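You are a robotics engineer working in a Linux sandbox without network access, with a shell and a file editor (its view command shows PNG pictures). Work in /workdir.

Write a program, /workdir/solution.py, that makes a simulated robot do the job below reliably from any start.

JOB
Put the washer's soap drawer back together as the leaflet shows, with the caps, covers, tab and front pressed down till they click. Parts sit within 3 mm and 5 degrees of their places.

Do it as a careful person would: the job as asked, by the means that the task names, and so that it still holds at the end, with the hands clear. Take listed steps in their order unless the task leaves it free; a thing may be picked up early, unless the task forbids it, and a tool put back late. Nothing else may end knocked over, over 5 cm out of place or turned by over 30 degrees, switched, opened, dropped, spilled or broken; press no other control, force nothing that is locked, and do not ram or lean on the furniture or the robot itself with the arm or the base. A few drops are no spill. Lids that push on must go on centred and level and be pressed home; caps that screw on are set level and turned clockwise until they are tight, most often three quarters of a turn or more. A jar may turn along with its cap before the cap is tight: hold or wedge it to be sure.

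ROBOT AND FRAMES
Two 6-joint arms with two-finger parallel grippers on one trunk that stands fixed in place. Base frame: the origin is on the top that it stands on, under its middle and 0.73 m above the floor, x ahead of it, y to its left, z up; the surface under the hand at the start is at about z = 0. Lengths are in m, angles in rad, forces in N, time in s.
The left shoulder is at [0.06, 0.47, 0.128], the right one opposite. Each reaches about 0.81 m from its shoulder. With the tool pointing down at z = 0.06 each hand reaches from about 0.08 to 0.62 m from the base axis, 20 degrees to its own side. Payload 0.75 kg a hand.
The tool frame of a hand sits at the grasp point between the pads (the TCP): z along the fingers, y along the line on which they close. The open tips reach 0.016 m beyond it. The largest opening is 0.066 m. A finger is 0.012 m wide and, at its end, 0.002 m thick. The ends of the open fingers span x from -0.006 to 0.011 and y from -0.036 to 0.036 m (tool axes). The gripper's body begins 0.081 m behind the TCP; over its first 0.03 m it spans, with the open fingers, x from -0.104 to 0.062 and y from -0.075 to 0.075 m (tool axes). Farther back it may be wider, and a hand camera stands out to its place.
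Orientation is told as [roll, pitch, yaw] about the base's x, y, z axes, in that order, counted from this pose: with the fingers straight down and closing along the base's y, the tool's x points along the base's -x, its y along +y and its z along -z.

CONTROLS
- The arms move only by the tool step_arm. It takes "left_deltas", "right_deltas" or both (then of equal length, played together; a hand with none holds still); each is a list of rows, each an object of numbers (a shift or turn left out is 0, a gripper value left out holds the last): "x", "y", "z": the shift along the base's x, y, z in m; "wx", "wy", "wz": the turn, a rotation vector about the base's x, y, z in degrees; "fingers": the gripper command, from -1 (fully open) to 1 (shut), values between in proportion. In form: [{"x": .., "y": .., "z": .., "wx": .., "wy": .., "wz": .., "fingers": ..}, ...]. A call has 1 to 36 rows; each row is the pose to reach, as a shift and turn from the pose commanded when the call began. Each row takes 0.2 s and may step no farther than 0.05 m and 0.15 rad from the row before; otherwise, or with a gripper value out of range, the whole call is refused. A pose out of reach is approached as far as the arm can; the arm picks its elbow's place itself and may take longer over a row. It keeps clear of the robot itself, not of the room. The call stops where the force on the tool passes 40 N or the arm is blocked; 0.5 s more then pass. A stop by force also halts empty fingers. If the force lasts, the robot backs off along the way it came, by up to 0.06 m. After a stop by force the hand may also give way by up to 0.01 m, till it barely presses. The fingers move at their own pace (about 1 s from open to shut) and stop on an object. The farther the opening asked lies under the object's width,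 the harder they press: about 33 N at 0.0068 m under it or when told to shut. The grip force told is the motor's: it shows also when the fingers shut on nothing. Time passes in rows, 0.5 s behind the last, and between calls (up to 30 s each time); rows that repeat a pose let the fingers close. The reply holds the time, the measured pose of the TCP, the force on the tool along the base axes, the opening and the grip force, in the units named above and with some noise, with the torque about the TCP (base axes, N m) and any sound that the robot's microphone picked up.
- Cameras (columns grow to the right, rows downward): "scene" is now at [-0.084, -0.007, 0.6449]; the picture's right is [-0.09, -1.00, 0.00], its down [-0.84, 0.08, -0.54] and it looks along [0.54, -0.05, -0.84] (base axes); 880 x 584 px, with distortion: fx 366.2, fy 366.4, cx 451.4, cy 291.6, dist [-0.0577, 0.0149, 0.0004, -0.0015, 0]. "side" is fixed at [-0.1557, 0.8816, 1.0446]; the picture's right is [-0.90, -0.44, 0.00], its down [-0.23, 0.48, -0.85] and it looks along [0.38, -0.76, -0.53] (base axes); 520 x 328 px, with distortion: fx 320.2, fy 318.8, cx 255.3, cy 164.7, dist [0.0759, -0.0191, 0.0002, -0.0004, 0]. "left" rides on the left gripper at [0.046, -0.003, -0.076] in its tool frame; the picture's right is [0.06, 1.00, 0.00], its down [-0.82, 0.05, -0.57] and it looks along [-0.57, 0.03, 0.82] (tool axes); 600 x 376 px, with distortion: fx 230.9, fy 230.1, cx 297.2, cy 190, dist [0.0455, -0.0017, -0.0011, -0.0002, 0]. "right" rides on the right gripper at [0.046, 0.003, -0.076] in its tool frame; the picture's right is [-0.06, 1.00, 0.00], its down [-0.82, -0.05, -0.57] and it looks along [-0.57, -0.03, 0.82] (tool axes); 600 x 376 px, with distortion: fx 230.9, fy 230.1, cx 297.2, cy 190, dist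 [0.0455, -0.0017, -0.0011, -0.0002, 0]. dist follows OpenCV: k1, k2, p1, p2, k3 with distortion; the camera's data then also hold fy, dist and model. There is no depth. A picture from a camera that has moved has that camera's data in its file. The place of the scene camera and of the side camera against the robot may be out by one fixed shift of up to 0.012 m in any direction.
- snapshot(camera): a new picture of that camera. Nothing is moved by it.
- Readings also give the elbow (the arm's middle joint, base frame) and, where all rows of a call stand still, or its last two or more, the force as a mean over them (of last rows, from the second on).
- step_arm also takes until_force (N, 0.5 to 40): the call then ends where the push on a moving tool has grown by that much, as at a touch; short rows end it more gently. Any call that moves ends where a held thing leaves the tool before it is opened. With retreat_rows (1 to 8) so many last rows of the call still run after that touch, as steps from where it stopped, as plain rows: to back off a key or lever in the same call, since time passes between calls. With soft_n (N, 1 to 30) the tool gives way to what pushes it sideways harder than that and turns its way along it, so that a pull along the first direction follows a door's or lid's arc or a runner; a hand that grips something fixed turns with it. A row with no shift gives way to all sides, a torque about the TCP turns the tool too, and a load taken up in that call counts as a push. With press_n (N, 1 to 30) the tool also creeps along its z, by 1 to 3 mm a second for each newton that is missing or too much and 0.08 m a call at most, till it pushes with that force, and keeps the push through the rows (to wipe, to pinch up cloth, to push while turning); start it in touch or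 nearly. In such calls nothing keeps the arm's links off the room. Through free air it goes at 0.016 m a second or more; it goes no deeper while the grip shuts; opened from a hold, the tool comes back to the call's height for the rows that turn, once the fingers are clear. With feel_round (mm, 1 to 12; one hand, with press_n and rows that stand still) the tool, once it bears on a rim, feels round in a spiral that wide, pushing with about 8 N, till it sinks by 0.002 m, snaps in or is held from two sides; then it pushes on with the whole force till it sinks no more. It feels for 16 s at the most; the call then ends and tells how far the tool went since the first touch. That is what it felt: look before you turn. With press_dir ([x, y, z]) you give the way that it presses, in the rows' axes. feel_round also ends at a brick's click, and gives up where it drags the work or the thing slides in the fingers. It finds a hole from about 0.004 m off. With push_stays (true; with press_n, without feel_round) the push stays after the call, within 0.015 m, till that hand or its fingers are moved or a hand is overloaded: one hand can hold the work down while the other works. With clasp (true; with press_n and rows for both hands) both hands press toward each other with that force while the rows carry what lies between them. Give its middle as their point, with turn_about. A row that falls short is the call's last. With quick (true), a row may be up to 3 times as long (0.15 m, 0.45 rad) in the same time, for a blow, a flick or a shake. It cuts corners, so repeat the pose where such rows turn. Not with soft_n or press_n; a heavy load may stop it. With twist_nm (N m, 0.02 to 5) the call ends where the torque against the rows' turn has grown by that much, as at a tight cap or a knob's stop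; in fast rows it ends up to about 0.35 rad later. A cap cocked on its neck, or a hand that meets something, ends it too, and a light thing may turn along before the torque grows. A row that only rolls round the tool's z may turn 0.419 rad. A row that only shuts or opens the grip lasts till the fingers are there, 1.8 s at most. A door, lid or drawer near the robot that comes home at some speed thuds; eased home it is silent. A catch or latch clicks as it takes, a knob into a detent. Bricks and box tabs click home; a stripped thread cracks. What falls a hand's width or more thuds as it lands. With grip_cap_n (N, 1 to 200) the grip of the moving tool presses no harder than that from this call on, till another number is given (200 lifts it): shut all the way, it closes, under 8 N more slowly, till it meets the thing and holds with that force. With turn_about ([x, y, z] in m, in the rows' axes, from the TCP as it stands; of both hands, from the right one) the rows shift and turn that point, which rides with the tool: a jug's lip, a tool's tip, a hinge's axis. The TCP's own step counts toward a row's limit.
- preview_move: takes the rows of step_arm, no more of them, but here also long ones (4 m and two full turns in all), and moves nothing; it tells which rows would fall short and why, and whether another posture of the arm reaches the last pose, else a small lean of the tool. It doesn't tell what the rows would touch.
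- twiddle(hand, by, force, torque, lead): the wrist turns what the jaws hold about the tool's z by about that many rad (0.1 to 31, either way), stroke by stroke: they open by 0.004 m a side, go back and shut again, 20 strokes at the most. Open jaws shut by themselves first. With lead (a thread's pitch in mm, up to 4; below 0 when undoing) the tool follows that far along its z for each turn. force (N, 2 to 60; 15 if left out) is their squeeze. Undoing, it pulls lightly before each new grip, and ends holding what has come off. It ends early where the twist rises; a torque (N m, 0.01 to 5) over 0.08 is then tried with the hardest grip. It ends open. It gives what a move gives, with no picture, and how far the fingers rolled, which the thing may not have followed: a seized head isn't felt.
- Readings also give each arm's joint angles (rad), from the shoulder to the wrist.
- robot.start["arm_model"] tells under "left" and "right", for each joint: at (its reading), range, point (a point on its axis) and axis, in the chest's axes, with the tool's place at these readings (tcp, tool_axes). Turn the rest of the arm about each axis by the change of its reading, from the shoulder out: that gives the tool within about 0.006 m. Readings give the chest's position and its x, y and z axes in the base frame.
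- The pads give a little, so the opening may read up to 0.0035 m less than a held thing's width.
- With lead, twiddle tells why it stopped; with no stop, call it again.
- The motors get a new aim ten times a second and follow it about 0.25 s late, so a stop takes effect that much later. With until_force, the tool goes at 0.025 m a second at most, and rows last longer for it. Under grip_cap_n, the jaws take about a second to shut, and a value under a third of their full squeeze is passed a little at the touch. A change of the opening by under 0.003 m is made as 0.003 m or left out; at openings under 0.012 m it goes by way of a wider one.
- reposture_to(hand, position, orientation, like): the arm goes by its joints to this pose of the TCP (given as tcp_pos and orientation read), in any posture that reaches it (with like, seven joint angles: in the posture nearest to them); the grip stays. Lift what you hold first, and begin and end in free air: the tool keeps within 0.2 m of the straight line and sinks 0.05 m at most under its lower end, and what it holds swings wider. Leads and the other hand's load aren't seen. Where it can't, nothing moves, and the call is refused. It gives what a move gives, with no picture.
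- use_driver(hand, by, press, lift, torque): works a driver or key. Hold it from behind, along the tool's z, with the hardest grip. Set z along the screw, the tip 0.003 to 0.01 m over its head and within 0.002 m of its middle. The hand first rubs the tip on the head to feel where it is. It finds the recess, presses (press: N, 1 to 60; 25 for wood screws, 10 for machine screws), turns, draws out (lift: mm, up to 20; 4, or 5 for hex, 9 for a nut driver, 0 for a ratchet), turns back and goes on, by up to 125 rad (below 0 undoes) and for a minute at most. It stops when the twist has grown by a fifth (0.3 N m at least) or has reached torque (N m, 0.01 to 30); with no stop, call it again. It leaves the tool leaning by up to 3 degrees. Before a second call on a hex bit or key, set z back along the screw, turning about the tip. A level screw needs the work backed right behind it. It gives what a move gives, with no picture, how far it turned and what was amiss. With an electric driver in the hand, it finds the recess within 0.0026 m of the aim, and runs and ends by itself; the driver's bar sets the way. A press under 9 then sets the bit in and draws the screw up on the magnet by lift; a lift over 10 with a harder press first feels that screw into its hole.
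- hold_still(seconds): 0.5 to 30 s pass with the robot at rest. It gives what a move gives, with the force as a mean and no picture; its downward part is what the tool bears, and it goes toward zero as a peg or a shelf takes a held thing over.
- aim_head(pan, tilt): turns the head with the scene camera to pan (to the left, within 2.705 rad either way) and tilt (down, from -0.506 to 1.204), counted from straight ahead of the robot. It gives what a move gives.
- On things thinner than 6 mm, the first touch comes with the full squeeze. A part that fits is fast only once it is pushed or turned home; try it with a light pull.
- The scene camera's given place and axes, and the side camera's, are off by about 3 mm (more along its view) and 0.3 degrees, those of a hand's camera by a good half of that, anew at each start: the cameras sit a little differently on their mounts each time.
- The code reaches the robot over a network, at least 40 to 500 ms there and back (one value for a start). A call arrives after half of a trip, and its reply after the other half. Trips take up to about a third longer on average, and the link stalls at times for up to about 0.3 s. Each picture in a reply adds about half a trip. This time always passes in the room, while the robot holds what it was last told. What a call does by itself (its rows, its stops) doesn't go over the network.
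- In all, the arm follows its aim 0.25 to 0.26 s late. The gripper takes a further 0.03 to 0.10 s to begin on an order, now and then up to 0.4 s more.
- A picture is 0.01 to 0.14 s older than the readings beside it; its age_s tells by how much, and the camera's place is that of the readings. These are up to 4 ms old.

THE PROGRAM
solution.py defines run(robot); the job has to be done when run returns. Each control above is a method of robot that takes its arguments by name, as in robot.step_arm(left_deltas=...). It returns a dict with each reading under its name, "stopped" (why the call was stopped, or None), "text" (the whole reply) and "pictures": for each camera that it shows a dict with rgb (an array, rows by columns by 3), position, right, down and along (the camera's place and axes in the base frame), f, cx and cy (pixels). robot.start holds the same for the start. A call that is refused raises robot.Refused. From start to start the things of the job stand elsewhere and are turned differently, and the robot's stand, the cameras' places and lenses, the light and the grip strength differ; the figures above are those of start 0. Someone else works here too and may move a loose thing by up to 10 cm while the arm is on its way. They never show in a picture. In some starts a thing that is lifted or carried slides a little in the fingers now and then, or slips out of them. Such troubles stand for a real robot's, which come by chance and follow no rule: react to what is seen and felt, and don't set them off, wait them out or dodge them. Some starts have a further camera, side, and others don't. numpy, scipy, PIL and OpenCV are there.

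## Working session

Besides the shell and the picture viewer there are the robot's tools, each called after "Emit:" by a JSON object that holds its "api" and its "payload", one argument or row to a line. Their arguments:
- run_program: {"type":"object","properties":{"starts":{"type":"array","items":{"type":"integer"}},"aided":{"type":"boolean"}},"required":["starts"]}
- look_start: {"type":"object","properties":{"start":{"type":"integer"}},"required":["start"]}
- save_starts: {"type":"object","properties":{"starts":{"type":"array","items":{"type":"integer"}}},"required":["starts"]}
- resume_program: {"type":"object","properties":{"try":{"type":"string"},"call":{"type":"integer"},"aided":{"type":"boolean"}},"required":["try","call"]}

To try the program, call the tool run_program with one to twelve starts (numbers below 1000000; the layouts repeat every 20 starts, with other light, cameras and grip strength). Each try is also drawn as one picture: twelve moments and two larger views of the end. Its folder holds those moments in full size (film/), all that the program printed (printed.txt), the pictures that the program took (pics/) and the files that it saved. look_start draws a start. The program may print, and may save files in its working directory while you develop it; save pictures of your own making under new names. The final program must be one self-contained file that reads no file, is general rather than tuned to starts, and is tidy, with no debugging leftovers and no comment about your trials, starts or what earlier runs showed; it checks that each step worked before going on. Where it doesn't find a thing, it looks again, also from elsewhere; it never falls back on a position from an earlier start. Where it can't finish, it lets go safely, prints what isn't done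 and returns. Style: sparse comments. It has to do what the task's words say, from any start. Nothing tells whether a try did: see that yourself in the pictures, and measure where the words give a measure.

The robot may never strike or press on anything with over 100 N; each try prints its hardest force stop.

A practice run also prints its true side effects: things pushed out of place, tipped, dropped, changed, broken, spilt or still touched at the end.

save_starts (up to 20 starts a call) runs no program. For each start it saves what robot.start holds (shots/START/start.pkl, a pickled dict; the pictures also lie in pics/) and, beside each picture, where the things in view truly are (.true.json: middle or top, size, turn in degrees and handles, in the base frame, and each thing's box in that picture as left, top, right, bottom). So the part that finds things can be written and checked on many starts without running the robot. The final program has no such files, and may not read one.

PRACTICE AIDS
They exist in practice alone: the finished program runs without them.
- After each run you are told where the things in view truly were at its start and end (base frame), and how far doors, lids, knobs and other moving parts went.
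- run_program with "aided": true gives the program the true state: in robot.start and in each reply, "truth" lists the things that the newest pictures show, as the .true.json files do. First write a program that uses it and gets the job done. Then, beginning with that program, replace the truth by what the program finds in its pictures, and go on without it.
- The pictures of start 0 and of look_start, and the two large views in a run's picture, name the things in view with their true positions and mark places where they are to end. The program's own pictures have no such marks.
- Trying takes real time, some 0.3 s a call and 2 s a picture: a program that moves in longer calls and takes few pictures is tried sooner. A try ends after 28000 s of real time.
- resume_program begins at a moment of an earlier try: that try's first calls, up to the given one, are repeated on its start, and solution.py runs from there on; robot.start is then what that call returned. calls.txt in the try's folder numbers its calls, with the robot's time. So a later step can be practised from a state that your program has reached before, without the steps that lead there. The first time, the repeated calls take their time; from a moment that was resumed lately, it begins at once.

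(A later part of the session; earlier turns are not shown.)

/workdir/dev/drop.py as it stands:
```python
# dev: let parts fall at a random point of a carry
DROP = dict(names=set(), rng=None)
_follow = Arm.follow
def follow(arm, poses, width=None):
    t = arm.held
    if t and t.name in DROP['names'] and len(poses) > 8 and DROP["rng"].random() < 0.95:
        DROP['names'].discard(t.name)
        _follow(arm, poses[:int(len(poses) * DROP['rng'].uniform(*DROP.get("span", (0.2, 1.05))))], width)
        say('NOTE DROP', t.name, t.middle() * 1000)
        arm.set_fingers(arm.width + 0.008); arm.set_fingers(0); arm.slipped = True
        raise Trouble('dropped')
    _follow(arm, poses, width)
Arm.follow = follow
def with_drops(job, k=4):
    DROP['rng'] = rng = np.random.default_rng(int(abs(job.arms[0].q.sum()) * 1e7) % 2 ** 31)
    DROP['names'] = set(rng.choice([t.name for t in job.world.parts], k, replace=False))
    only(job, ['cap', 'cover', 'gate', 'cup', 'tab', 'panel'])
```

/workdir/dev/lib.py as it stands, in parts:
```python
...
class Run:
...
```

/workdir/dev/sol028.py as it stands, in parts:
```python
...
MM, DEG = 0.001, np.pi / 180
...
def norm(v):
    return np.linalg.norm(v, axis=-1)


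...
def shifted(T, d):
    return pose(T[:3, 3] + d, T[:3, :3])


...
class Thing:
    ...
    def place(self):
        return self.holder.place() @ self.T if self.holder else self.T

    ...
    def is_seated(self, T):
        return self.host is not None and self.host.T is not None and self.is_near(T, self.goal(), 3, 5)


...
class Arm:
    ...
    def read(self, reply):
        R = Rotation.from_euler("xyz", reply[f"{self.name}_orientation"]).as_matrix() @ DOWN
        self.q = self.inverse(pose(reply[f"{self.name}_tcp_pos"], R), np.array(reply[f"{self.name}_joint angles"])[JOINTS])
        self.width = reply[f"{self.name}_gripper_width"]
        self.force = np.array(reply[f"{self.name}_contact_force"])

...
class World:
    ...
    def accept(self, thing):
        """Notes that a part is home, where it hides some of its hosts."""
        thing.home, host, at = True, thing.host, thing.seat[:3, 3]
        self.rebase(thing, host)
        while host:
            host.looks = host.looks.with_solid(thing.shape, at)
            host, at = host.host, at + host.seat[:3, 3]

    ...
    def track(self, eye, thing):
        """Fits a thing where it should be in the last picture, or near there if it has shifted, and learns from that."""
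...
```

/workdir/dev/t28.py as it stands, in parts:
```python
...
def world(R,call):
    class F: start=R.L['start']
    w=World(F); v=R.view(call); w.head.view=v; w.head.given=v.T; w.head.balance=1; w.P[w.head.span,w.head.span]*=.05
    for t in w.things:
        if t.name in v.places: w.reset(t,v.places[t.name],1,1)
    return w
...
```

```bash
cd /workdir; sed -i 's/poses\[:int(len(poses)/poses[:1 + int(len(poses)/' dev/drop.py; cat /tmp/t38h.txt; python3 dev/sumry.py 028 | sed -E 's/[0-9]+:(snap|click|\(?snap[^|]*)[^|]*\| //g' | cut -c1-1700
```

```text
0 [('front panel', 'e92 tilt 36/90')]; 1 []; 2 []; 3 []; 4 []; 5 [('leaflet', 'NONE')]; 6 []; 7 [('leaflet', 'NONE')]; 8 [('leaflet', 'NONE')]; 9 [('leaflet', 'NONE')]; 10 []; 11 []; 12 []; 13 []; 14 [('leaflet', 'NONE')]; 15 []; 16 [('leaflet', 'NONE')]; 17 [('leaflet', 'NONE')]; 18 [('leaflet', 'NONE')]; 19 [('leaflet', 'NONE')]; cpu 384.036555997
== 028_start2001 1114s 23:NOTE top True 1.0 | 34:bleach_cap:Lt | 53:bleach_cap:Rs | 72:PRESS bleach cap | 92:NOTE top True 1.0 | 100:softener_cap:Lt | 118:softener_cap:Rs | 136:PRESS softener cap | 163:softener_cover:Lt | 182:softener_cover:Rs | 213:bleach_cover:Lt | 214:NOTE DROP bleach cover [305.7 137.6  93.2] | 216:! dropped | 232:bleach_cover:Lt | 249:bleach_cover:Rs | 280:right_gate:Rs | 317:left_gate:Rs(25) | 318:NOTE DROP left gate [ 396.6 -271.9  131.3] | 319:thud | 320:! dropped | 324:nofind:right*** | 339:! the left gate is not where it was seen | 355:left_gate:Rs(41) | 396:liquid_cup:Rt | 412:liquid_cup:Rs | 446:release_tab:Rs | 481:NOTE top True 1.0 | 489:short_cap:Ls | 490:NOTE DROP short cap [286.8 132.5  53.9] | 492:! dropped | 498:NOTE top True 1.0 | 508:short_cap:Ls | 529:PRESS short cap | 555:front_panel:Rs | 579:END cpu 137.427203567
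== 028_start2002 1685s 23:NOTE top True 1.0 | 34:bleach_cap:Lt | 54:bleach_cap:Rs | 76:PRESS bleach cap | 97:NOTE top True 1.0 | 105:softener_cap:Lt | 124:softener_cap:Rs | 125:NOTE DROP softener cap [233.8 -53.9  87.4] | 127:! dropped | 133:NOTE top False -0.0 | 140:softener_cap:Rt | 150:NOTE top True -0.0 | 160:softener_cap:Lt(32) | 180:softener_cap:Rs | 204:PRESS softener cap | 228:softener_cover:Lt | 246:softener_cover:Rs | 250:! the softener cover has slid in the fingers | 252:softener_cover:Rs | 290:bleach_cover:Lt | 311:bleach_cover:Rs | 344:right_gate:Rs | 345:NOTE DROP right gate [ 401.5 -254.2  134.1] | 346:thud | 347:! dropped | 351:nofind:right | 353:! no hand can bring the right gate from where it is to its p | 353:MAKE_ROOM right gate | 357:nofind:right | 367:front_panel:Rt | 368:stopped in row 4 (right hand): the held thing left the tool;  | 368:! the right hand was stopped on its way | 374:! the front panel is not where it was seen* | 397:front_panel:Rt(58) | 418:right_gate:Rs | 464:left_gate:Rt | 465:NOTE DROP left gate [ 345.5 -234.4  108.8] | 467:! dropped | 481:left_gate:Rt(18) | 501:left_gate:Ls(32) | 502:stopped in row 6 (left hand): the held thing left the tool;  | 502:! the left hand was stopped on its way | 516:left_gate:Lt | 533:left_gate:Ls(32) | 545:! the left gate has slid in the fingers | 547:left_gate:Ls(30) | 552:! the left gate has slid in the fingers | 554:left_gate:Ls(30) | 559:! the left gate has slid in the fingers | 561:left_gate:Ls(30) | 566:! the left gate has slid in the fingers | 568:left_gate:Ls(30) | 577:! the left gate has slid in the fingers | 579:left_gate:Ls(32) | 629:liquid_cup:Rs(17) | 671:release_tab:Rs | 702:NOTE top Tru
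== 028_start2003 1285s 23:NOTE top True 1.0 | 31:bleach_cap:Lt | 49:bleach_cap:Rs | 73:PRESS bleach cap | 93:NOTE top True 1.0 | 101:softener_cap:Lt | 118:softener_cap:Rs | 139:PRESS softener cap | 167:softener_cover:Lt | 186:softener_cover:Rs | 225:bleach_cover:Lt | 247:bleach_cover:Rs | 283:right_gate:Rs | 284:NOTE DROP right gate [ 385.5 -386.7   86.5] | 286:! dropped | 302:right_gate:Rs | 338:left_gate:Rt | 339:NOTE DROP left gate [ 244.6 -189.1   81.9] | 341:! dropped | 353:left_gate:Rt | 371:left_gate:Rs(32) | 411:liquid_cup:Rs | 454:release_tab:Rs | 455:NOTE DROP release tab [ 322.1 -301.    97.7] | 457:! dropped | 470:release_tab:Rs | 504:NOTE top True 1.0 | 515:short_cap:Ls | 537:PRESS short cap | 560:front_panel:Rs | 585:END cpu 98.025064614
== 028_start2005 1889s 23:NOTE top True 1.0 | 35:bleach_cap:Lt | 36:NOTE DROP bleach cap [200.1  90.1  83.3] | 38:! dropped | 44:NOTE top False -0.0 | 52:bleach_cap:Lt | 63:NOTE top True -0.0 | 72:! the right hand was stopped on its way | 81:NOTE top True -0.0 | 90:bleach_cap:Rt | 109:bleach_cap:Lt(39) | 127:bleach_cap:Rs | 151:PRESS bleach cap | 172:NOTE top True 1.0 | 182:softener_cap:Lt | 199:softener_cap:Rs | 222:PRESS softener cap | 247:softener_cover:Lt | 270:softener_cover:Rs(16) | 303:bleach_cover:Lt | 304:NOTE DROP bleach cover [245.5 132.5  76.5] | 306:! dropped | 320:bleach_cover:Lt | 340:bleach_cover:Rs | 344:! the bleach cover has slid in the fingers | 346:bleach_cover:Rs | 385:right_gate:Rs | 389:! the right gate has slid in the fingers | 391:right_gate:Rs | 430:left_gate:Rs(16) | 431:NOTE DROP left gate [ 297.3 -334.1  118.9] | 433:! dropped | 445:stopped in row 7 (right hand): the held thing left the tool;  | 445:! the left gate has slipped out | 457:left_gate:Rt | 476:left_gate:Ls(32) | 496:! the left gate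 did not go in | 498:left_gate:Ls(29) | 545:liquid_cup:Rs | 584:release_tab:Rs | 585:stopped in row 7 (right hand): the held thing left the tool;  | 585:! the right hand was stopped on its way | 593:"right hand OOR: row 3 (row 3: the arm would meet the robots body; short by | 593:! the right hand was stopped on its way | 604:"right hand OOR: row 3 (row 3: the arm would meet the robots body; short by | 604:! the right hand was stopped on its way | 615:"right hand OOR: row 3 (row 3: the arm would meet the robots body; short by | 615:! the right hand was stopped on its way | 625:"right hand OOR: row 2 (row 2: the arm would meet the robots body; short by | 6
== 028_start2006 982s 23:NOTE top True 1.0 | 34:bleach_cap:Lt | 52:bleach_cap:Rs | 74:PRESS bleach cap | 94:NOTE top True 1.0 | 102:softener_cap:Lt | 120:softener_cap:Rs | 144:PRESS softener cap | 162:! the softener cover is not where it was seen | 174:softener_cover:Lt | 194:softener_cover:Rs | 198:! the softener cover has slid in the fingers | 200:softener_cover:Rs | 218:! the softener cover did not go in | 220:softener_cover:Rt | 240:softener_cover:Rs | 241:thud, stopped in row 7 (right hand): the held thing left the tool;  | 241:! the right hand was stopped on its way | 257:softener_cover:Rs(24) | 290:bleach_cover:Lt | 291:NOTE DROP bleach cover [342.5 177.9  94.7] | 293:! dropped | 305:bleach_cover:Lt | 324:bleach_cover:Rs | 363:right_gate:Rs | 364:NOTE DROP right gate [ 416.5 -269.1  148.3] | 365:thud | 366:! dropped | 376:! the right gate is gone | 390:! the right hand was stopped on its way | 408:right_gate:Rr | 430:right_gate:Rs(32) | 474:left_gate:Rs(23) | 516:liquid_cup:Rs | 516:Traceback (most recent call last): | 516:END cpu 118.776913762
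== 028_start2007 1159s 23:NOTE top True 1.0 | 33:bleach_cap:Lt | 53:bleach_cap:Rs | 72:PRESS bleach cap | 92:NOTE top True 1.0 | 102:softener_cap:Lt | 119:softener_cap:Rs | 143:PRESS softener cap | 167:softener_cover:Lt | 188:softener_cover:Rs | 220:bleach_cover:Lt | 221:NOTE DROP bleach cover [403.9 234.3  73.6] | 223:! dropped | 235:bleach_cover:Lt | 252:bleach_cover:Rs | 287:right_gate:Rs | 330:left_gate:Rs(24) | 366:liquid_cup:Rs | 367:NOTE DROP liquid cup [ 320.7 -106.2  133.6] | 369:! dropped | 371:nofind:scene | 382:liquid_cup:Rs(16) | 419:release_tab:Rs | 420:NOTE DROP release tab [ 276.2 -385.6  101.9] | 422:! dropped | 436:release_tab:Rt(33) | 456:release_tab:Rs | 469:! the release tab did not go in | 471:release_tab:Rs | 504:NOTE top True 1.0 | 512:short_cap:Ls | 536:PRESS short cap | 561:front_panel:Rs | 583:END cpu 139.285567495
== 028_start2009 606s 23:NOTE top True 1.0 | 31:bleach_cap:Lt | 49:bleach_cap:Rs | 68:PRESS bleach cap | 86:NOTE top True 1.0 | 94:softener_cap:Lt | 115:softener_cap:Rs | 116:stopped in row 4 (right hand): the held thing left the tool;  | 116:! the right hand was stopped on its way | 123:NOTE top True 1.0 | 134:softener_cap:Rs | 160:PRESS softener cap | 183:softener_cover:Lt | 203:softener_cover:Rs | 237:bleach_cover:Lt | 238:NOTE DROP bleach cover [258.5  81.3  90.1] | 240:! dropped | 259:bleach_cover:Rs | 294:right_gate:Rs | 294:Traceback (most recent call last): | 294:END cpu 45.762801395
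== 028_start2010 1061s 23:NOTE top True 1.0 | 33:bleach_cap:Lt | 52:bleach_cap:Rs | 69:PRESS bleach cap | 88:NOTE top True 1.0 | 96:softener_cap:Lt | 115:softener_cap:Rs | 133:PRESS softener cap | 157:softener_cover:Lt | 158:NOTE DROP softener cover [364.5 116.2  87.4] | 160:! dropped | 175:softener_cover:Lt | 194:softener_cover:Rs | 228:bleach_cover:Lt | 246:bleach_cover:Rs | 276:right_gate:Rs | 277:NOTE DROP right gate [ 389.7 -284.9  133.9] | 278:thud | 279:! dropped | 285:! the right gate is not where it was seen | 290:nofind:right | 302:right_gate:Rt | 319:right_gate:Rs(32) | 370:left_gate:Rs(24) | 409:liquid_cup:Rs | 449:release_tab:Rs | 482:NOTE top True 1.0 | 490:short_cap:Ls | 513:PRESS short cap | 543:front_panel:Rs | 566:END cpu 125.495837397
== 028_start2011 1118s 23:NOTE top True 1.0 | 33:bleach_cap:Lt | 50:bleach_cap:Rs | 72:PRESS bleach cap | 89:NOTE top True 1.0 | 99:softener_cap:Lt | 116:softener_cap:Rs | 136:PRESS softener cap | 160:softener_cover:Lt | 161:NOTE DROP softener cover [399.6 143.   83.6] | 163:! dropped | 175:softener_cover:Lt | 194:softener_cover:Rs | 227:bleach_cover:Lt | 228:stopped in row 5 (left hand): the held thing left the tool;  | 228:! the left hand was stopped on its way | 242:bleach_cover:Lt | 261:bleach_cover:Rs | 295:right_gate:Rs | 296:stopped in row 6 (right hand): the held thing left the tool;  | 296:! the right hand was stopped on its way | 309:right_gate:Rs(40) | 349:left_gate:Rs(24) | 350:NOTE DROP left gate [ 330.4 -369.1   86.9] | 352:! dropped | 365:left_gate:Rt | 383:left_gate:Rs(32) | 427:liquid_cup:Rs | 468:release_tab:Rs | 498:NOTE top True 1.0 | 506:short_cap:Ls | 526:PRESS short cap | 550:front_panel:Rs | 575:END cpu 91.036947281
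== 028_start2012 1366s 4:nofind:scene | 23:NOTE top True 1.0 | 33:bleach_cap:Lt | 34:NOTE DROP bleach cap [207.4  75.3  53.7] | 36:! dropped | 42:NOTE top True 1.0 | 57:bleach_cap:Rs | 81:PRESS bleach cap | 97:NOTE top True 1.0 | 107:softener_cap:Lt | 125:softener_cap:Rs | 150:PRESS softener cap | 176:softener_cover:Lt | 179:stopped in row 4 (left hand): the force on the tool passed its limit at 40  | 179:! the left hand was stopped on its way | 207:softener_cover:Rs | 247:bleach_cover:Lt | 268:bleach_cover:Rs | 272:! the bleach cover has slid in the fingers | 274:bleach_cover:Rs | 314:right_gate:Rs | 315:NOTE DROP right gate [ 426.6 -250.8  151.3] | 316:thud | 317:! dropped | 321:nofind:right*** | 341:right_gate:Rs | 358:! the right gate did not go in | 360:right_gate:Rs | 406:left_gate:Rs(24) | 453:liquid_cup:Rs | 496:release_tab:Rs | 497:NOTE DROP release tab [ 314.7 -317.5   95.8] | 499:! dropped | 515:release_tab:Rt(48) | 518:! the right hand was stopped on its way | 520:release_tab:Rt(48) | 540:release_tab:Rs | 578:NOTE top True 1.0 | 588:short_cap:Ls | 613:PRESS short cap | 642:front_panel:Rs | 666:END cpu 150.174288849
```

```bash
cd /workdir && show(){ awk -v a=$2 -v b=$3 '{n=substr($1,2)+0} n>=a && n<=b' runs/$1/debug.txt | grep -v "${4:-track scene}" | cut -c1-${5:-190}; }; grep FAILED runs/028_start2012/debug.txt | head -1; show 028_start2012 172 186; echo ------; show 028_start2005 585 594; python3 dev/sumry.py 028 2005 | cut -c1500-4200 | sed -E 's/[0-9]+:(snap|click|\(?snap[^|]*)[^|]*\| //g'; echo -----; show 028_start2002 533 562
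```

```text
[4 8s]   find FAILED scene left gate 96/0.58/1/1.0 88/0.58/1/1.0 47/0.68/1/-0.0 93/0.51/1/1.0 cpu 10
[172 362s]   track left softener cover ok 115/1.00/21 116/0.98/21  at [404.7 138.5  21.9] up 1.00 yaw 0 err [-0.3  1.5  0.9]
[172 362s]     settle left 0 miss [-0.7  0.2 -3.3] 0.4deg F [ 0.8 -0.5  2.1] w 24.5 tcp [415.8 138.8  58. ]
[173 363s]     slide left [  0.6  -0.2 -20.7] F [1.3 0.3 1.1] w 24.5 tcp [416.4 138.3  39.9]
[173 363s]     settle left 0 miss [ 0.  -0.3  2.6] 0.4deg F [1.3 0.3 1.1] w 24.5 tcp [416.4 138.3  39.9]
[174 365s]     fingers left 0 -> 10.8
[175 367s]     slide left [ 0.  0. 40.] F [ 1.  -0.2 -1.9] w 10.8 at [400.5 141.5  44.7] up 1.00 yaw 1
[176 367s]   track left softener cover ok 86/1.00/16 86/1.00/16  at [400.5 141.6  44.4] up 1.00 yaw 1 err [-0.5  1.6  0.4]
[176 367s] PLAN softener cover left table held cost 1 pick yaw 1 lean 3; goal yaw -45 lean 1 cpu 47
[176 367s] SET_DOWN softener cover
[177 372s]     move left 17 miss [-1.2  1.5 -5.4] 0.3deg F [0.4 0.3 1.2] w 10.8 at [168.9 -13.4  37.6] up 1.00 yaw -45
[178 372s]   track left softener cover ok 86/1.00/16 86/1.00/17  at [169.  -13.2  37.5] up 1.00 yaw -45 err [-0.   0.8  0.5]
[179 373s]   ROBOT ['stopped in row 4 (left hand): the force on the tool passed its limit at 40 N (the readings are from after the stop); the commanded pose is now the measured one']
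[179 373s] TROUBLE the left hand was stopped on its way
[180 376s]     slide left [ 0.   0.  72.7] F [ 0.7 -0.9 -1.4] w 11.0 at [168.6 -12.   86.3] up 1.00 yaw -45
[181 376s]   track left softener cover FAIL 86/0.00/0 86/0.00/0  at [168.6 -11.5  86.1] up 1.00 yaw -45 err [-0.4  1.5 73.1]
[181 376s]   track left softener cover FAIL 85/0.00/0 85/0.00/0  at [168.6 -11.5  86.1] up 1.00 yaw -45 err [-0.4  1.5 73.1]
[181 376s]   track left softener cover FAIL 86/0.00/0 86/0.00/0  at [168.6 -11.5  86.1] up 1.00 yaw -45 err [-0.4  1.5 73.1]
[181 376s] SET_DOWN softener cover
[182 379s]     move left 10 miss [ 0.8 -0.6 -3.1] 0.8deg F [ 0.2 -1.7  0.4] w 11.0 at [170.6 -15.4  41.7] up 1.00 yaw -90
[183 379s]   track left softener cover FAIL 86/0.04/1 87/0.02/0  at [170.5 -14.6  41. ] up 1.00 yaw -90 err [ 1.5 -1.6 28. ]
[183 379s]   track left softener cover FAIL 84/0.04/0 86/0.04/1  at [170.5 -14.6  41. ] up 1.00 yaw -90 err [ 1.5 -1.6 28. ]
[183 379s]   track left softener cover FAIL 84/0.04/1 86/0.04/1  at [170.5 -14.6  41. ] up 1.00 yaw -90 err [ 1.5 -1.6 28. ]
[184 381s]     move left 3 miss [ 0.4 -1.3  0.8] 0.6deg F [0.6 0.2 1.5] w 11.0 at [170.2 -16.2  25.6] up 1.00 yaw -90
[185 382s]     slide left [-0. -0. -5.] F [-0.6  1.6 11.6] w 10.9 at [170.3 -17.2  25.4] up 1.00 yaw -90
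[186 383s]     slide left [0.  0.  6.4] F [-0.8  0.3  2. ] w 11.0 tcp [170.  -28.6  43.4]
------
[585 1236s]   ROBOT ['stopped in row 7 (right hand): the held thing left the tool; the commanded pose is now the measured one']
[585 1236s] TROUBLE the right hand was stopped on its way
[585 1236s] OVERVIEW
[586 1238s]     move right 9 miss [-0.5  4.  -0.2] 1.2deg F [-1.9  1.4 -1.7] w 0.0 tcp [ 329.5 -466.   189.8]
[587 1238s]   find ok scene release tab 51/0.96/8/0.8 76/0.96/8/-0.5 73/0.90/7/-0.4 77/0.94/7/-0.5 cpu 102
[587 1238s] INSPECT release tab
[588 1245s]     move right 10 miss [0.7 2.3 1.1] 2.1deg F [0.2 0.6 1.4] w 65.9 tcp [ 146.9 -369.9  113.8]
[589 1245s]   track right tub FAIL 0/0.00/0 0/0.00/0  [334.5 -73.4  29.1] err [-2.5 -1.4  0.1]
[589 1245s]   track right release tab ok 116/0.83/20 116/0.86/21  at [ 164.8 -378.7   10.3] up -1.00 yaw -5 err [-0.2 -3.7 -3.7]
[589 1245s]   find ok right release tab 99/0.83/8/-1.0 99/0.83/7/-1.0 100/0.86/7/-1.0 100/0.85/7/-1.0 cpu 111
[589 1245s] PLAN release tab right table  cost 38 pick yaw 144 lean 51; goal yaw 90 lean 38 cpu 111
[591 1265s]     move right 43 miss [0.1 0.8 2. ] 0.5deg F [2.  0.4 1.2] w 65.9 tcp [ 206.8 -409.9   51.8]
[592 1265s]   track right release tab ok 99/0.53/13 99/0.76/15  at [ 164.4 -378.4   11.8] up -1.00 yaw 152 err [-0.6 -3.4 -2.2]
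[592 1265s] PICK release tab
[593 1266s]   ROBOT ["right hand out of reach, approached as far as the arm can: row 3 (row 3: the arm would meet the robot's body; short by 0.005 m and 0.0 rad)"]
[593 1266s] TROUBLE the right hand was stopped on its way
[594 1268s]     fingers right 60 -> 59.9
ght hand was stopped on its way | 615:"right hand OOR: row 3 (row 3: the arm would meet the robots body; short by | 615:! the right hand was stopped on its way | 625:"right hand OOR: row 2 (row 2: the arm would meet the robots body; short by | 625:! the right hand was stopped on its way | 635:"right hand OOR: row 3 (row 3: the arm would meet the robots body; short by | 635:! the right hand was stopped on its way | 652:release_tab:Rt | 655:! the right hand was stopped on its way | 681:release_tab:Lt | 702:release_tab:Rt(42)* | 737:release_tab:Rs | 772:NOTE top True 1.0 | 783:short_cap:Ls | 804:PRESS short cap | 829:front_panel:Rs | 854:END cpu 217.217448541
-----
[533 1176s] PLAN left gate left seat held cost 32 pick yaw -91 lean 53; goal yaw -181 lean 32 cpu 256
[533 1176s] INSERT left gate
[534 1185s]     move left 34 miss [-0.3 -1.9 -4.5] 2.4deg F [ 0.5 -2.6  0.4] w 22.8 seat [-3.  -0.6 61.2] [ 1.1  2.2 -0.3]
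[535 1191s]     move right 26 miss [ 3.5 -0.  -1.2] 1.3deg F [-4.5 -2.5 -0.6] w 65.8 tcp [ 478.  -103.1  170.7]
[536 1191s]   track right tub ok 706/0.75/140 705/0.75/140  [385.1 -61.6  28.3] err [ 3.1 -0.6 -0.7]
[536 1191s]   track right left gate FAIL 111/0.34/11 112/0.41/12  seat [-2.5 -0.5 62.1] [ 1.2  1.8 -0.1] err [ 1.4 -2.2  3.6]
[537 1191s]   track left tub ok 596/0.93/164 598/0.93/166  [385.  -62.4  28.5] err [ 3.  -1.4 -0.5]
[537 1191s]   track left left gate ok 17/0.88/4 16/1.00/4  seat [-0.2  0.7 59.4] [ 1.1  0.3 -0.2] err [ 2.4 -1.8  1.4]
[539 1196s]     settle left 2 miss [ 1.  -0.2 -1.3] 0.2deg F [ 0.5 -3.3 -0.4] w 22.8 seat [ 1.  -0.2 59.7] [-0.   0.1  0.1]
[540 1196s]   track right tub ok 687/0.75/137 690/0.75/139  [385.1 -62.   28.5] err [ 3.1 -2.  -0.5]
[540 1196s]   track right left gate FAIL 110/0.31/9 114/0.41/12  seat [ 1.  -0.6 59.9] [0.  0.1 0.1] err [ 3.6 -0.9  4.6]
[541 1196s]   track left tub ok 579/0.93/156 584/0.91/157  [384.9 -61.8  28.4] err [ 2.9 -1.8 -0.6]
[541 1196s]   track left left gate ok 20/0.80/5 19/0.95/5  seat [ 1.1 -1.7 59.2] [-0.1 -0.9 -0. ] err [ 2.7 -1.6  4.1]
[543 1201s]     settle left 2 miss [-0.2  0.4 -0.2] 0.4deg F [ 2.6 -6.2  1.1] w 22.8 seat [-0.2  0.3 60.8] [ 0.2  0.  -0.4]
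[544 1201s]   track right tub ok 693/0.76/140 693/0.76/141  [384.9 -61.8  28.4] err [ 2.9 -1.8 -0.6]
[544 1201s]   track right left gate FAIL 111/0.35/9 113/0.42/12  seat [-0.3  0.3 60.9] [ 0.2  0.  -0.4] err [ 3.9 -0.8  4.7]
[545 1201s]   track left tub ok 643/0.92/175 641/0.93/177  [384.7 -61.7  28.5] err [ 2.7 -1.7 -0.5]
[545 1201s]   track left left gate FAIL 15/0.93/4 15/1.00/4  seat [-1.  -0.6 60.3] [-0.  -0.1 -0.5] err [ 2.8 -1.5  4.2]
[545 1201s] TROUBLE the left gate has slid in the fingers
[546 1203s]     slide left [ 0.   0.  20.9] F [-1.1  1.3 -1.3] w 22.8 seat [ 0.1  0.8 80.8] [ 0.1 -0.1 -0.3]
[547 1203s] PLAN left gate left seat held cost 30 pick yaw -181 lean 30; goal yaw -180 lean 30 cpu 257
[547 1203s] INSERT left gate
[548 1209s]     move right 26 miss [0.9 0.8 6.9] 0.4deg F [ 2.2  0.7 -0.1] w 65.8 tcp [ 330.9 -469.2  196.9]
[549 1211s]     move left 2 miss [ 0.2 -3.3 -2.3] 1.7deg F [ 0.5 -0.7 -0.3] w 22.8 seat [-1.6 -2.3 63.5] [ 0.9  1.4 -0.3]
[550 1217s]     move right 26 miss [ 3.7 -0.2 -1. ] 1.0deg F [-3.9 -2.4 -0.8] w 65.8 tcp [ 477.  -103.4  170.4]
[551 1217s]   track right tub ok 693/0.78/144 692/0.78/144  [384.8 -61.5  28.5] err [ 2.8 -1.5 -0.5]
[551 1217s]   track right left gate FAIL 111/0.38/9 111/0.39/10  seat [-1.7 -2.4 63.6] [ 0.9  1.4 -0.3] err [ 4.2 -1.7  6.5]
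[552 1217s]   track left tub ok 643/0.93/178 641/0.93/178  [384.9 -61.7  28.6] err [ 2.9 -1.7 -0.4]
[552 1217s]   track left left gate FAIL 15/0.93/4 15/1.00/4  seat [-2.6 -2.2 61. ] [ 0.9  1.5 -0.2] err [ 3.3 -1.6  4. ]
[552 1217s] TROUBLE the left gate has slid in the fingers
[553 1219s]     slide left [-0.2  0.4 20.6] F [-3.6  4.6 -1.5] w 22.8 seat [-2.6  0.3 79.3] [ 1.2  1.7 -0.1]
[554 1219s] PLAN left gate left seat held cost 30 pick yaw -181 lean 28; goal yaw -180 lean 30 cpu 258
[554 1219s] INSERT left gate
[555 1225s]     move right 26 miss [-0.8  1.4  4.2] 0.7deg F [1.7 0.  0.4] w 65.8 tcp [ 329.2 -468.6  194.2]
[556 1226s]     move left 2 miss [ 0.1 -2.4 -7.4] 2.1deg F [ 2.6 -5.8  2. ] w 22.8 seat [-2.3 -1.2 58.4] [0.9 1.9 0.1]
[557 1233s]     move right 26 miss [ 2.9 -1.1 -4.1] 1.1deg F [-4.  -1.7 -0.9] w 65.8 tcp [ 476.4 -104.2  167.3]
[558 1233s]   track right tub ok 698/0.78/146 695/0.77/146  [384.9 -61.6  28.5] err [ 2.9 -1.6 -0.5]
[558 1233s]   track right left gate FAIL 110/0.36/9 109/0.46/12  seat [-2.4 -1.3 58.4] [0.9 1.9 0.1] err [ 3.9 -1.7  4.4]
[559 1233s]   track left tub ok 639/0.94/178 642/0.94/179  [384.9 -61.7  28.6] err [ 2.9 -1.7 -0.4]
[559 1233s]   track left left gate FAIL 15/0.93/4 15/1.00/4  seat [-2.9 -1.5 58.1] [0.8 1.7 0.2] err [ 3.2 -1.8  4.1]
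[559 1233s] TROUBLE the left gate has slid in the fingers
[560 1235s]     slide left [-0.2  0.4 23.4] F [-2.2  3.8 -1.1] w 22.8 seat [-1.4 -0.3 85.2] [0.6 1.5 0.3]
[561 1235s] PLAN left gate left seat held cost 30 pick yaw -180 lean 28; goal yaw -180 lean 30 cpu 259
[561 1235s] INSERT left gate
[562 1241s]     move right 26 miss [-1.7  1.8  6.3] 0.6deg F [2.4 0.7 1. ] w 65.8 tcp [ 328.3 -468.2  196.3]
```

```bash
cd /workdir && cat dev/ov.py; OMP_NUM_THREADS=1 python3 dev/ov.py 028_start2002 "left gate" 540 540- 541 558
```

```text
# ov.py RUN_startS thing call[-] ... ('-' = no dots) -> v/ov.png
exec(open('/workdir/dev/lib.py').read())
Th=things(); ims=[]; labs=[]
for a in sys.argv[1:]:
    if 'start' in a: R=Run(a); continue
    if not a[0].isdigit(): name=[n for n in Th if a in n][0]; continue
    v=R.view(int(a.rstrip('-'))); items=[(Th[name].shape,v.places[name])]
    ims.append(overlay(v,items,dots=not a.endswith('-'),others=[(Th[n].shape,T) for n,T in v.places.items() if n!=name],size=400,margin=0.2)); labs.append(a)
sheet(ims,min(4,len(ims)),'ov.png',labs)
```

View /workdir/v/ov.png

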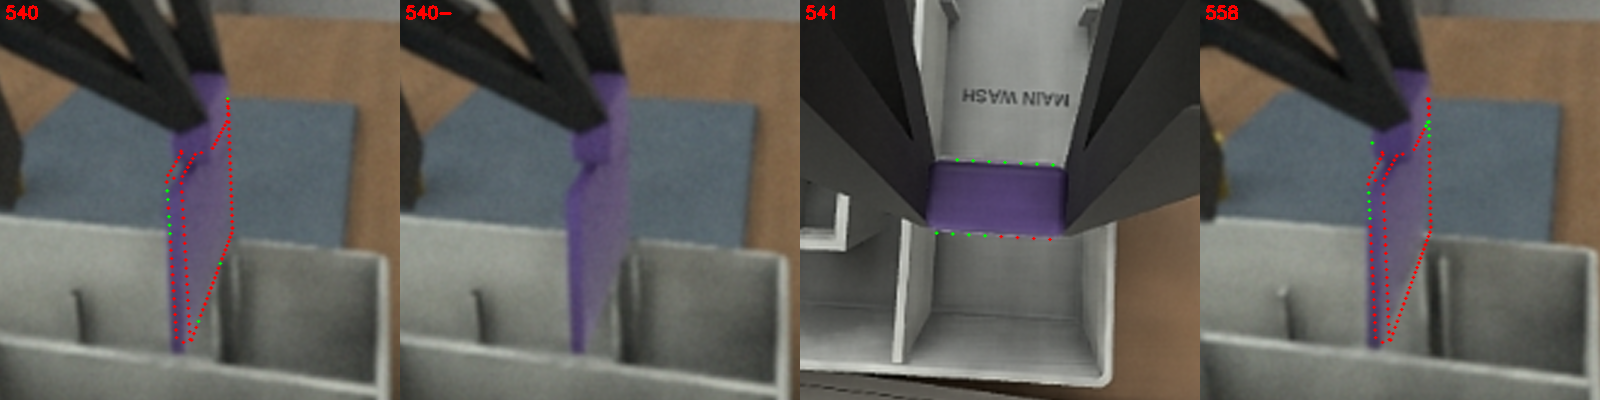

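```bash
cd /workdir && grep -h "track scene tub ok" runs/0{17,18,20,22,28}_start*/debug.txt | awk '{split($7,a,"/"); split($8,b,"/"); print (a[2]>b[2]?a[2]:b[2])}' | sort -n | awk '{v[NR]=$1} END{print NR, v[1], v[2], v[5], v[10], v[int(NR*.01)], v[int(NR*.05)], v[int(NR*.5)]}'; grep -hE "track (left|right) tub ok" runs/0{17,18,20,22,28}_start*/debug.txt | awk '{split($7,a,"/"); split($8,b,"/"); print (a[2]>b[2]?a[2]:b[2])}' | sort -n | awk '{v[NR]=$1} END{print NR, v[1], v[2], v[5], v[10], v[int(NR*.01)], v[int(NR*.05)], v[int(NR*.5)]}'
cat > dev/t55.py <<'E'
# does the head's track lock on wrongly when the tub has moved?
import sys; A=sys.argv[1:]; sys.argv=sys.argv[:1]; __name__='x'
exec(open('/workdir/dev/t28.py').read())
_fit=fit; F=[]
def fit(*a,**k): r=_fit(*a,**k); F.append(r); return r
for run in A:
    R=Run(run); calls=sorted({v['call'] for v in R.L['views'] if v['cam']=='scene'})
    for call in (calls[1],calls[-1]):
        out=[]
        for d in ((0,60),(0,-60),(0,20),(20,0),(-20,0),(-30,0),(0,-30),(30,0),(-55,0),(15,15),(-10,60)):
            w=world(R,call); w.P[w.tub.span,w.tub.span]*=.1
            for p in w.parts:
                if p.T is not None and p.is_seated(p.place()): w.accept(p)
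            old=w.tub.T.copy(); w.tub.T=shifted(old,np.r_[d,0]*MM); F.clear(); ok=w.track(w.head,w.tub)
            out.append(f'{d}:{"OK" if ok else "-"} {F[0].share:.2f}/{F[1].share:.2f}'+(f' {norm(w.tub.T[:3,3]-old[:3,3])*1000:.0f}mm' if ok else ''))
        print(run,call,' '.join(out),flush=True)
E
OMP_NUM_THREADS=1 python3 dev/t55.py 022_start1081 022_start1091 022_start1090
```

```text
674 0.62 0.65 0.71 0.72 0.71 0.75 0.83
2791 0.53 0.53 0.54 0.56 0.61 0.67 0.85
022_start1081 19 (0, 60):- 0.43/0.44 (0, -60):- 0.44/0.45 (0, 20):OK 0.28/0.86 3mm (20, 0):OK 0.53/0.86 3mm (-20, 0):OK 0.58/0.86 3mm (-30, 0):OK 0.54/0.60 30mm (0, -30):- 0.28/0.27 (30, 0):- 0.48/0.51 (-55, 0):- 0.39/0.38 (15, 15):OK 0.16/0.86 3mm (-10, 60):- 0.39/0.43
022_start1081 480 (0, 60):- 0.43/0.43 (0, -60):- 0.38/0.38 (0, 20):OK 0.22/0.73 2mm (20, 0):OK 0.45/0.73 3mm (-20, 0):OK 0.48/0.67 4mm (-30, 0):- 0.41/0.47 (0, -30):- 0.25/0.25 (30, 0):- 0.34/0.44 (-55, 0):- 0.25/0.26 (15, 15):OK 0.18/0.74 2mm (-10, 60):- 0.44/0.43
022_start1091 19 (0, 60):- 0.46/0.46 (0, -60):- 0.48/0.48 (0, 20):OK 0.30/0.92 3mm (20, 0):OK 0.55/0.91 3mm (-20, 0):OK 0.57/0.92 3mm (-30, 0):- 0.48/0.56 (0, -30):- 0.30/0.30 (30, 0):- 0.46/0.57 (-55, 0):- 0.38/0.38 (15, 15):OK 0.19/0.92 3mm (-10, 60):- 0.41/0.46
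022_start1091 509 (0, 60):- 0.45/0.45 (0, -60):- 0.40/0.40 (0, 20):OK 0.25/0.79 3mm (20, 0):OK 0.48/0.79 3mm (-20, 0):OK 0.49/0.79 3mm (-30, 0):- 0.39/0.48 (0, -30):- 0.28/0.26 (30, 0):- 0.37/0.48 (-55, 0):- 0.28/0.33 (15, 15):OK 0.13/0.79 3mm (-10, 60):- 0.45/0.45
022_start1090 19 (0, 60):- 0.42/0.41 (0, -60):- 0.42/0.45 (0, 20):OK 0.25/0.83 3mm (20, 0):OK 0.53/0.83 3mm (-20, 0):OK 0.58/0.83 3mm (-30, 0):- 0.50/0.57 (0, -30):- 0.25/0.25 (30, 0):- 0.43/0.53 (-55, 0):- 0.38/0.38 (15, 15):OK 0.12/0.83 3mm (-10, 60):- 0.42/0.41
022_start1090 497 (0, 60):- 0.41/0.41 (0, -60):- 0.35/0.40 (0, 20):OK 0.20/0.71 3mm (20, 0):OK 0.46/0.71 3mm (-20, 0):OK 0.46/0.71 4mm (-30, 0):- 0.39/0.46 (0, -30):- 0.24/0.21 (30, 0):- 0.35/0.48 (-55, 0):- 0.27/0.31 (15, 15):OK 0.14/0.71 3mm (-10, 60):- 0.37/0.40
```

```bash
cd /workdir && python3 - <<'E'
import re,glob
out=[]
for f in glob.glob('runs/0[12][0-9]_start*/debug.txt'):
    if int(f[5:8])<17: continue
    ins=False; prev=None
    for l in open(f):
        if 'INSERT' in l: ins=True
        elif 'fingers' in l or 'TROUBLE' in l or 'OVERVIEW' in l: ins=False
        m=re.match(r'\[(\d+) .*track (left|right) tub (ok|FAIL) (\d+)/([\d.]+)/\S+ (\d+)/([\d.]+)',l)
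        if m and ins:
            s=max(float(m[5]),float(m[7]))*(m[3]=='ok')
            if prev and prev[0]==int(m[1])-1 and prev[1]!=m[2]: out.append((max(s,prev[2]),f[5:18],m[1])); prev=None
            else: prev=(int(m[1]),m[2],s)
out.sort(); print(len(out),out[:12])
E
```

```text
986 [(0.71, '018_start1030', '650'), (0.71, '022_start1090', '267'), (0.72, '028_start2012', '457'), (0.72, '028_start2012', '462'), (0.73, '017_start1000', '368'), (0.74, '017_start1000', '372'), (0.74, '018_start1030', '644'), (0.74, '028_start2001', '419'), (0.74, '028_start2005', '549'), (0.75, '017_start1020', '283'), (0.75, '017_start1020', '288'), (0.75, '028_start2005', '553')]
```

```bash
cd /workdir && diff <(cat dev/src/[1-9]_*.py) dev/final_v8.py | head -120; ls runs | tail -3
```

```text
121c121
<         self.hue, self.tint, self.pale, self.step, self.covered = hue, tint, pale, step * MM, False
---
>         self.hue, self.tint, self.pale, self.step = hue, tint, pale, step * MM
139d138
<         both.covered = True
480,481c479
<     """Where a shape's middle may show."""
<     body = np.uint8(shape.covered | (colour_match(view.image, shape) > 0.5)) & view.free
---
>     body = np.uint8(colour_match(view.image, shape) > 0.5) & view.free
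920,930d917
<     def close_in(self, T):
<         """Brings the pads the last bit to T, or nearly if the fingertips meet the table."""
<         try:
<             self.slide(apply(T, PAD) - apply(self.tool(), PAD))
<             self.check_free()
<             self.settle(T, 0.0014)
<         except Trouble:
<             if self.stopped or norm(apply(T, PAD) - apply(self.tool(), PAD)) > 0.004:
<                 raise
<             self.ease()
< 
1245c1232
<         if best.share < (0.6 if shape.covered or shape.hue and not handled else GOOD):
---
>         if best.share < (GOOD if handled or not shape.hue else 0.6):
1485d1471
<         """Takes a hand to T, and first the other one away if it is in the way or near there."""
1488c1474
<         if (not poses or self.world.arm_gap(arm, T) < 0.07) and not other.held and T is not arm.rest:
---
>         if not poses and not other.held and T is not arm.rest:
1572c1558
<             arm, grasp, settled = move.arm, move.start @ inv(move.hold), thing.top_known
---
>             arm, before, settled = move.arm, backed(move.start @ inv(move.hold), 0.055), thing.top_known
1574,1579c1560
<             self.planner.misses.append(grasp)
<             cramped = any(world.clearance(apply(backed(grasp, back), HAND)) < 0.004 for back in (0.024, 0.04, 0.055))
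<             if cramped:
<                 arm.set_fingers(move.grip.opening)
<             before = backed(grasp, 0.055)
<             self.travel(arm, arm.between(before, before, [1])[0], None if cramped else OPEN)
---
>             self.travel(arm, arm.between(before, before, [1])[0], OPEN)
1582d1562
<             self.planner.misses.pop()
1587a1568
>         self.planner.misses.append(move.start @ inv(move.hold))
1601c1582,1584
<         arm.close_in(grasp)
---
>         arm.slide(apply(grasp, PAD) - apply(arm.tool(), PAD))
>         arm.check_free()
>         arm.settle(grasp, 0.0014)
028_start2010
028_start2011
028_start2012
```

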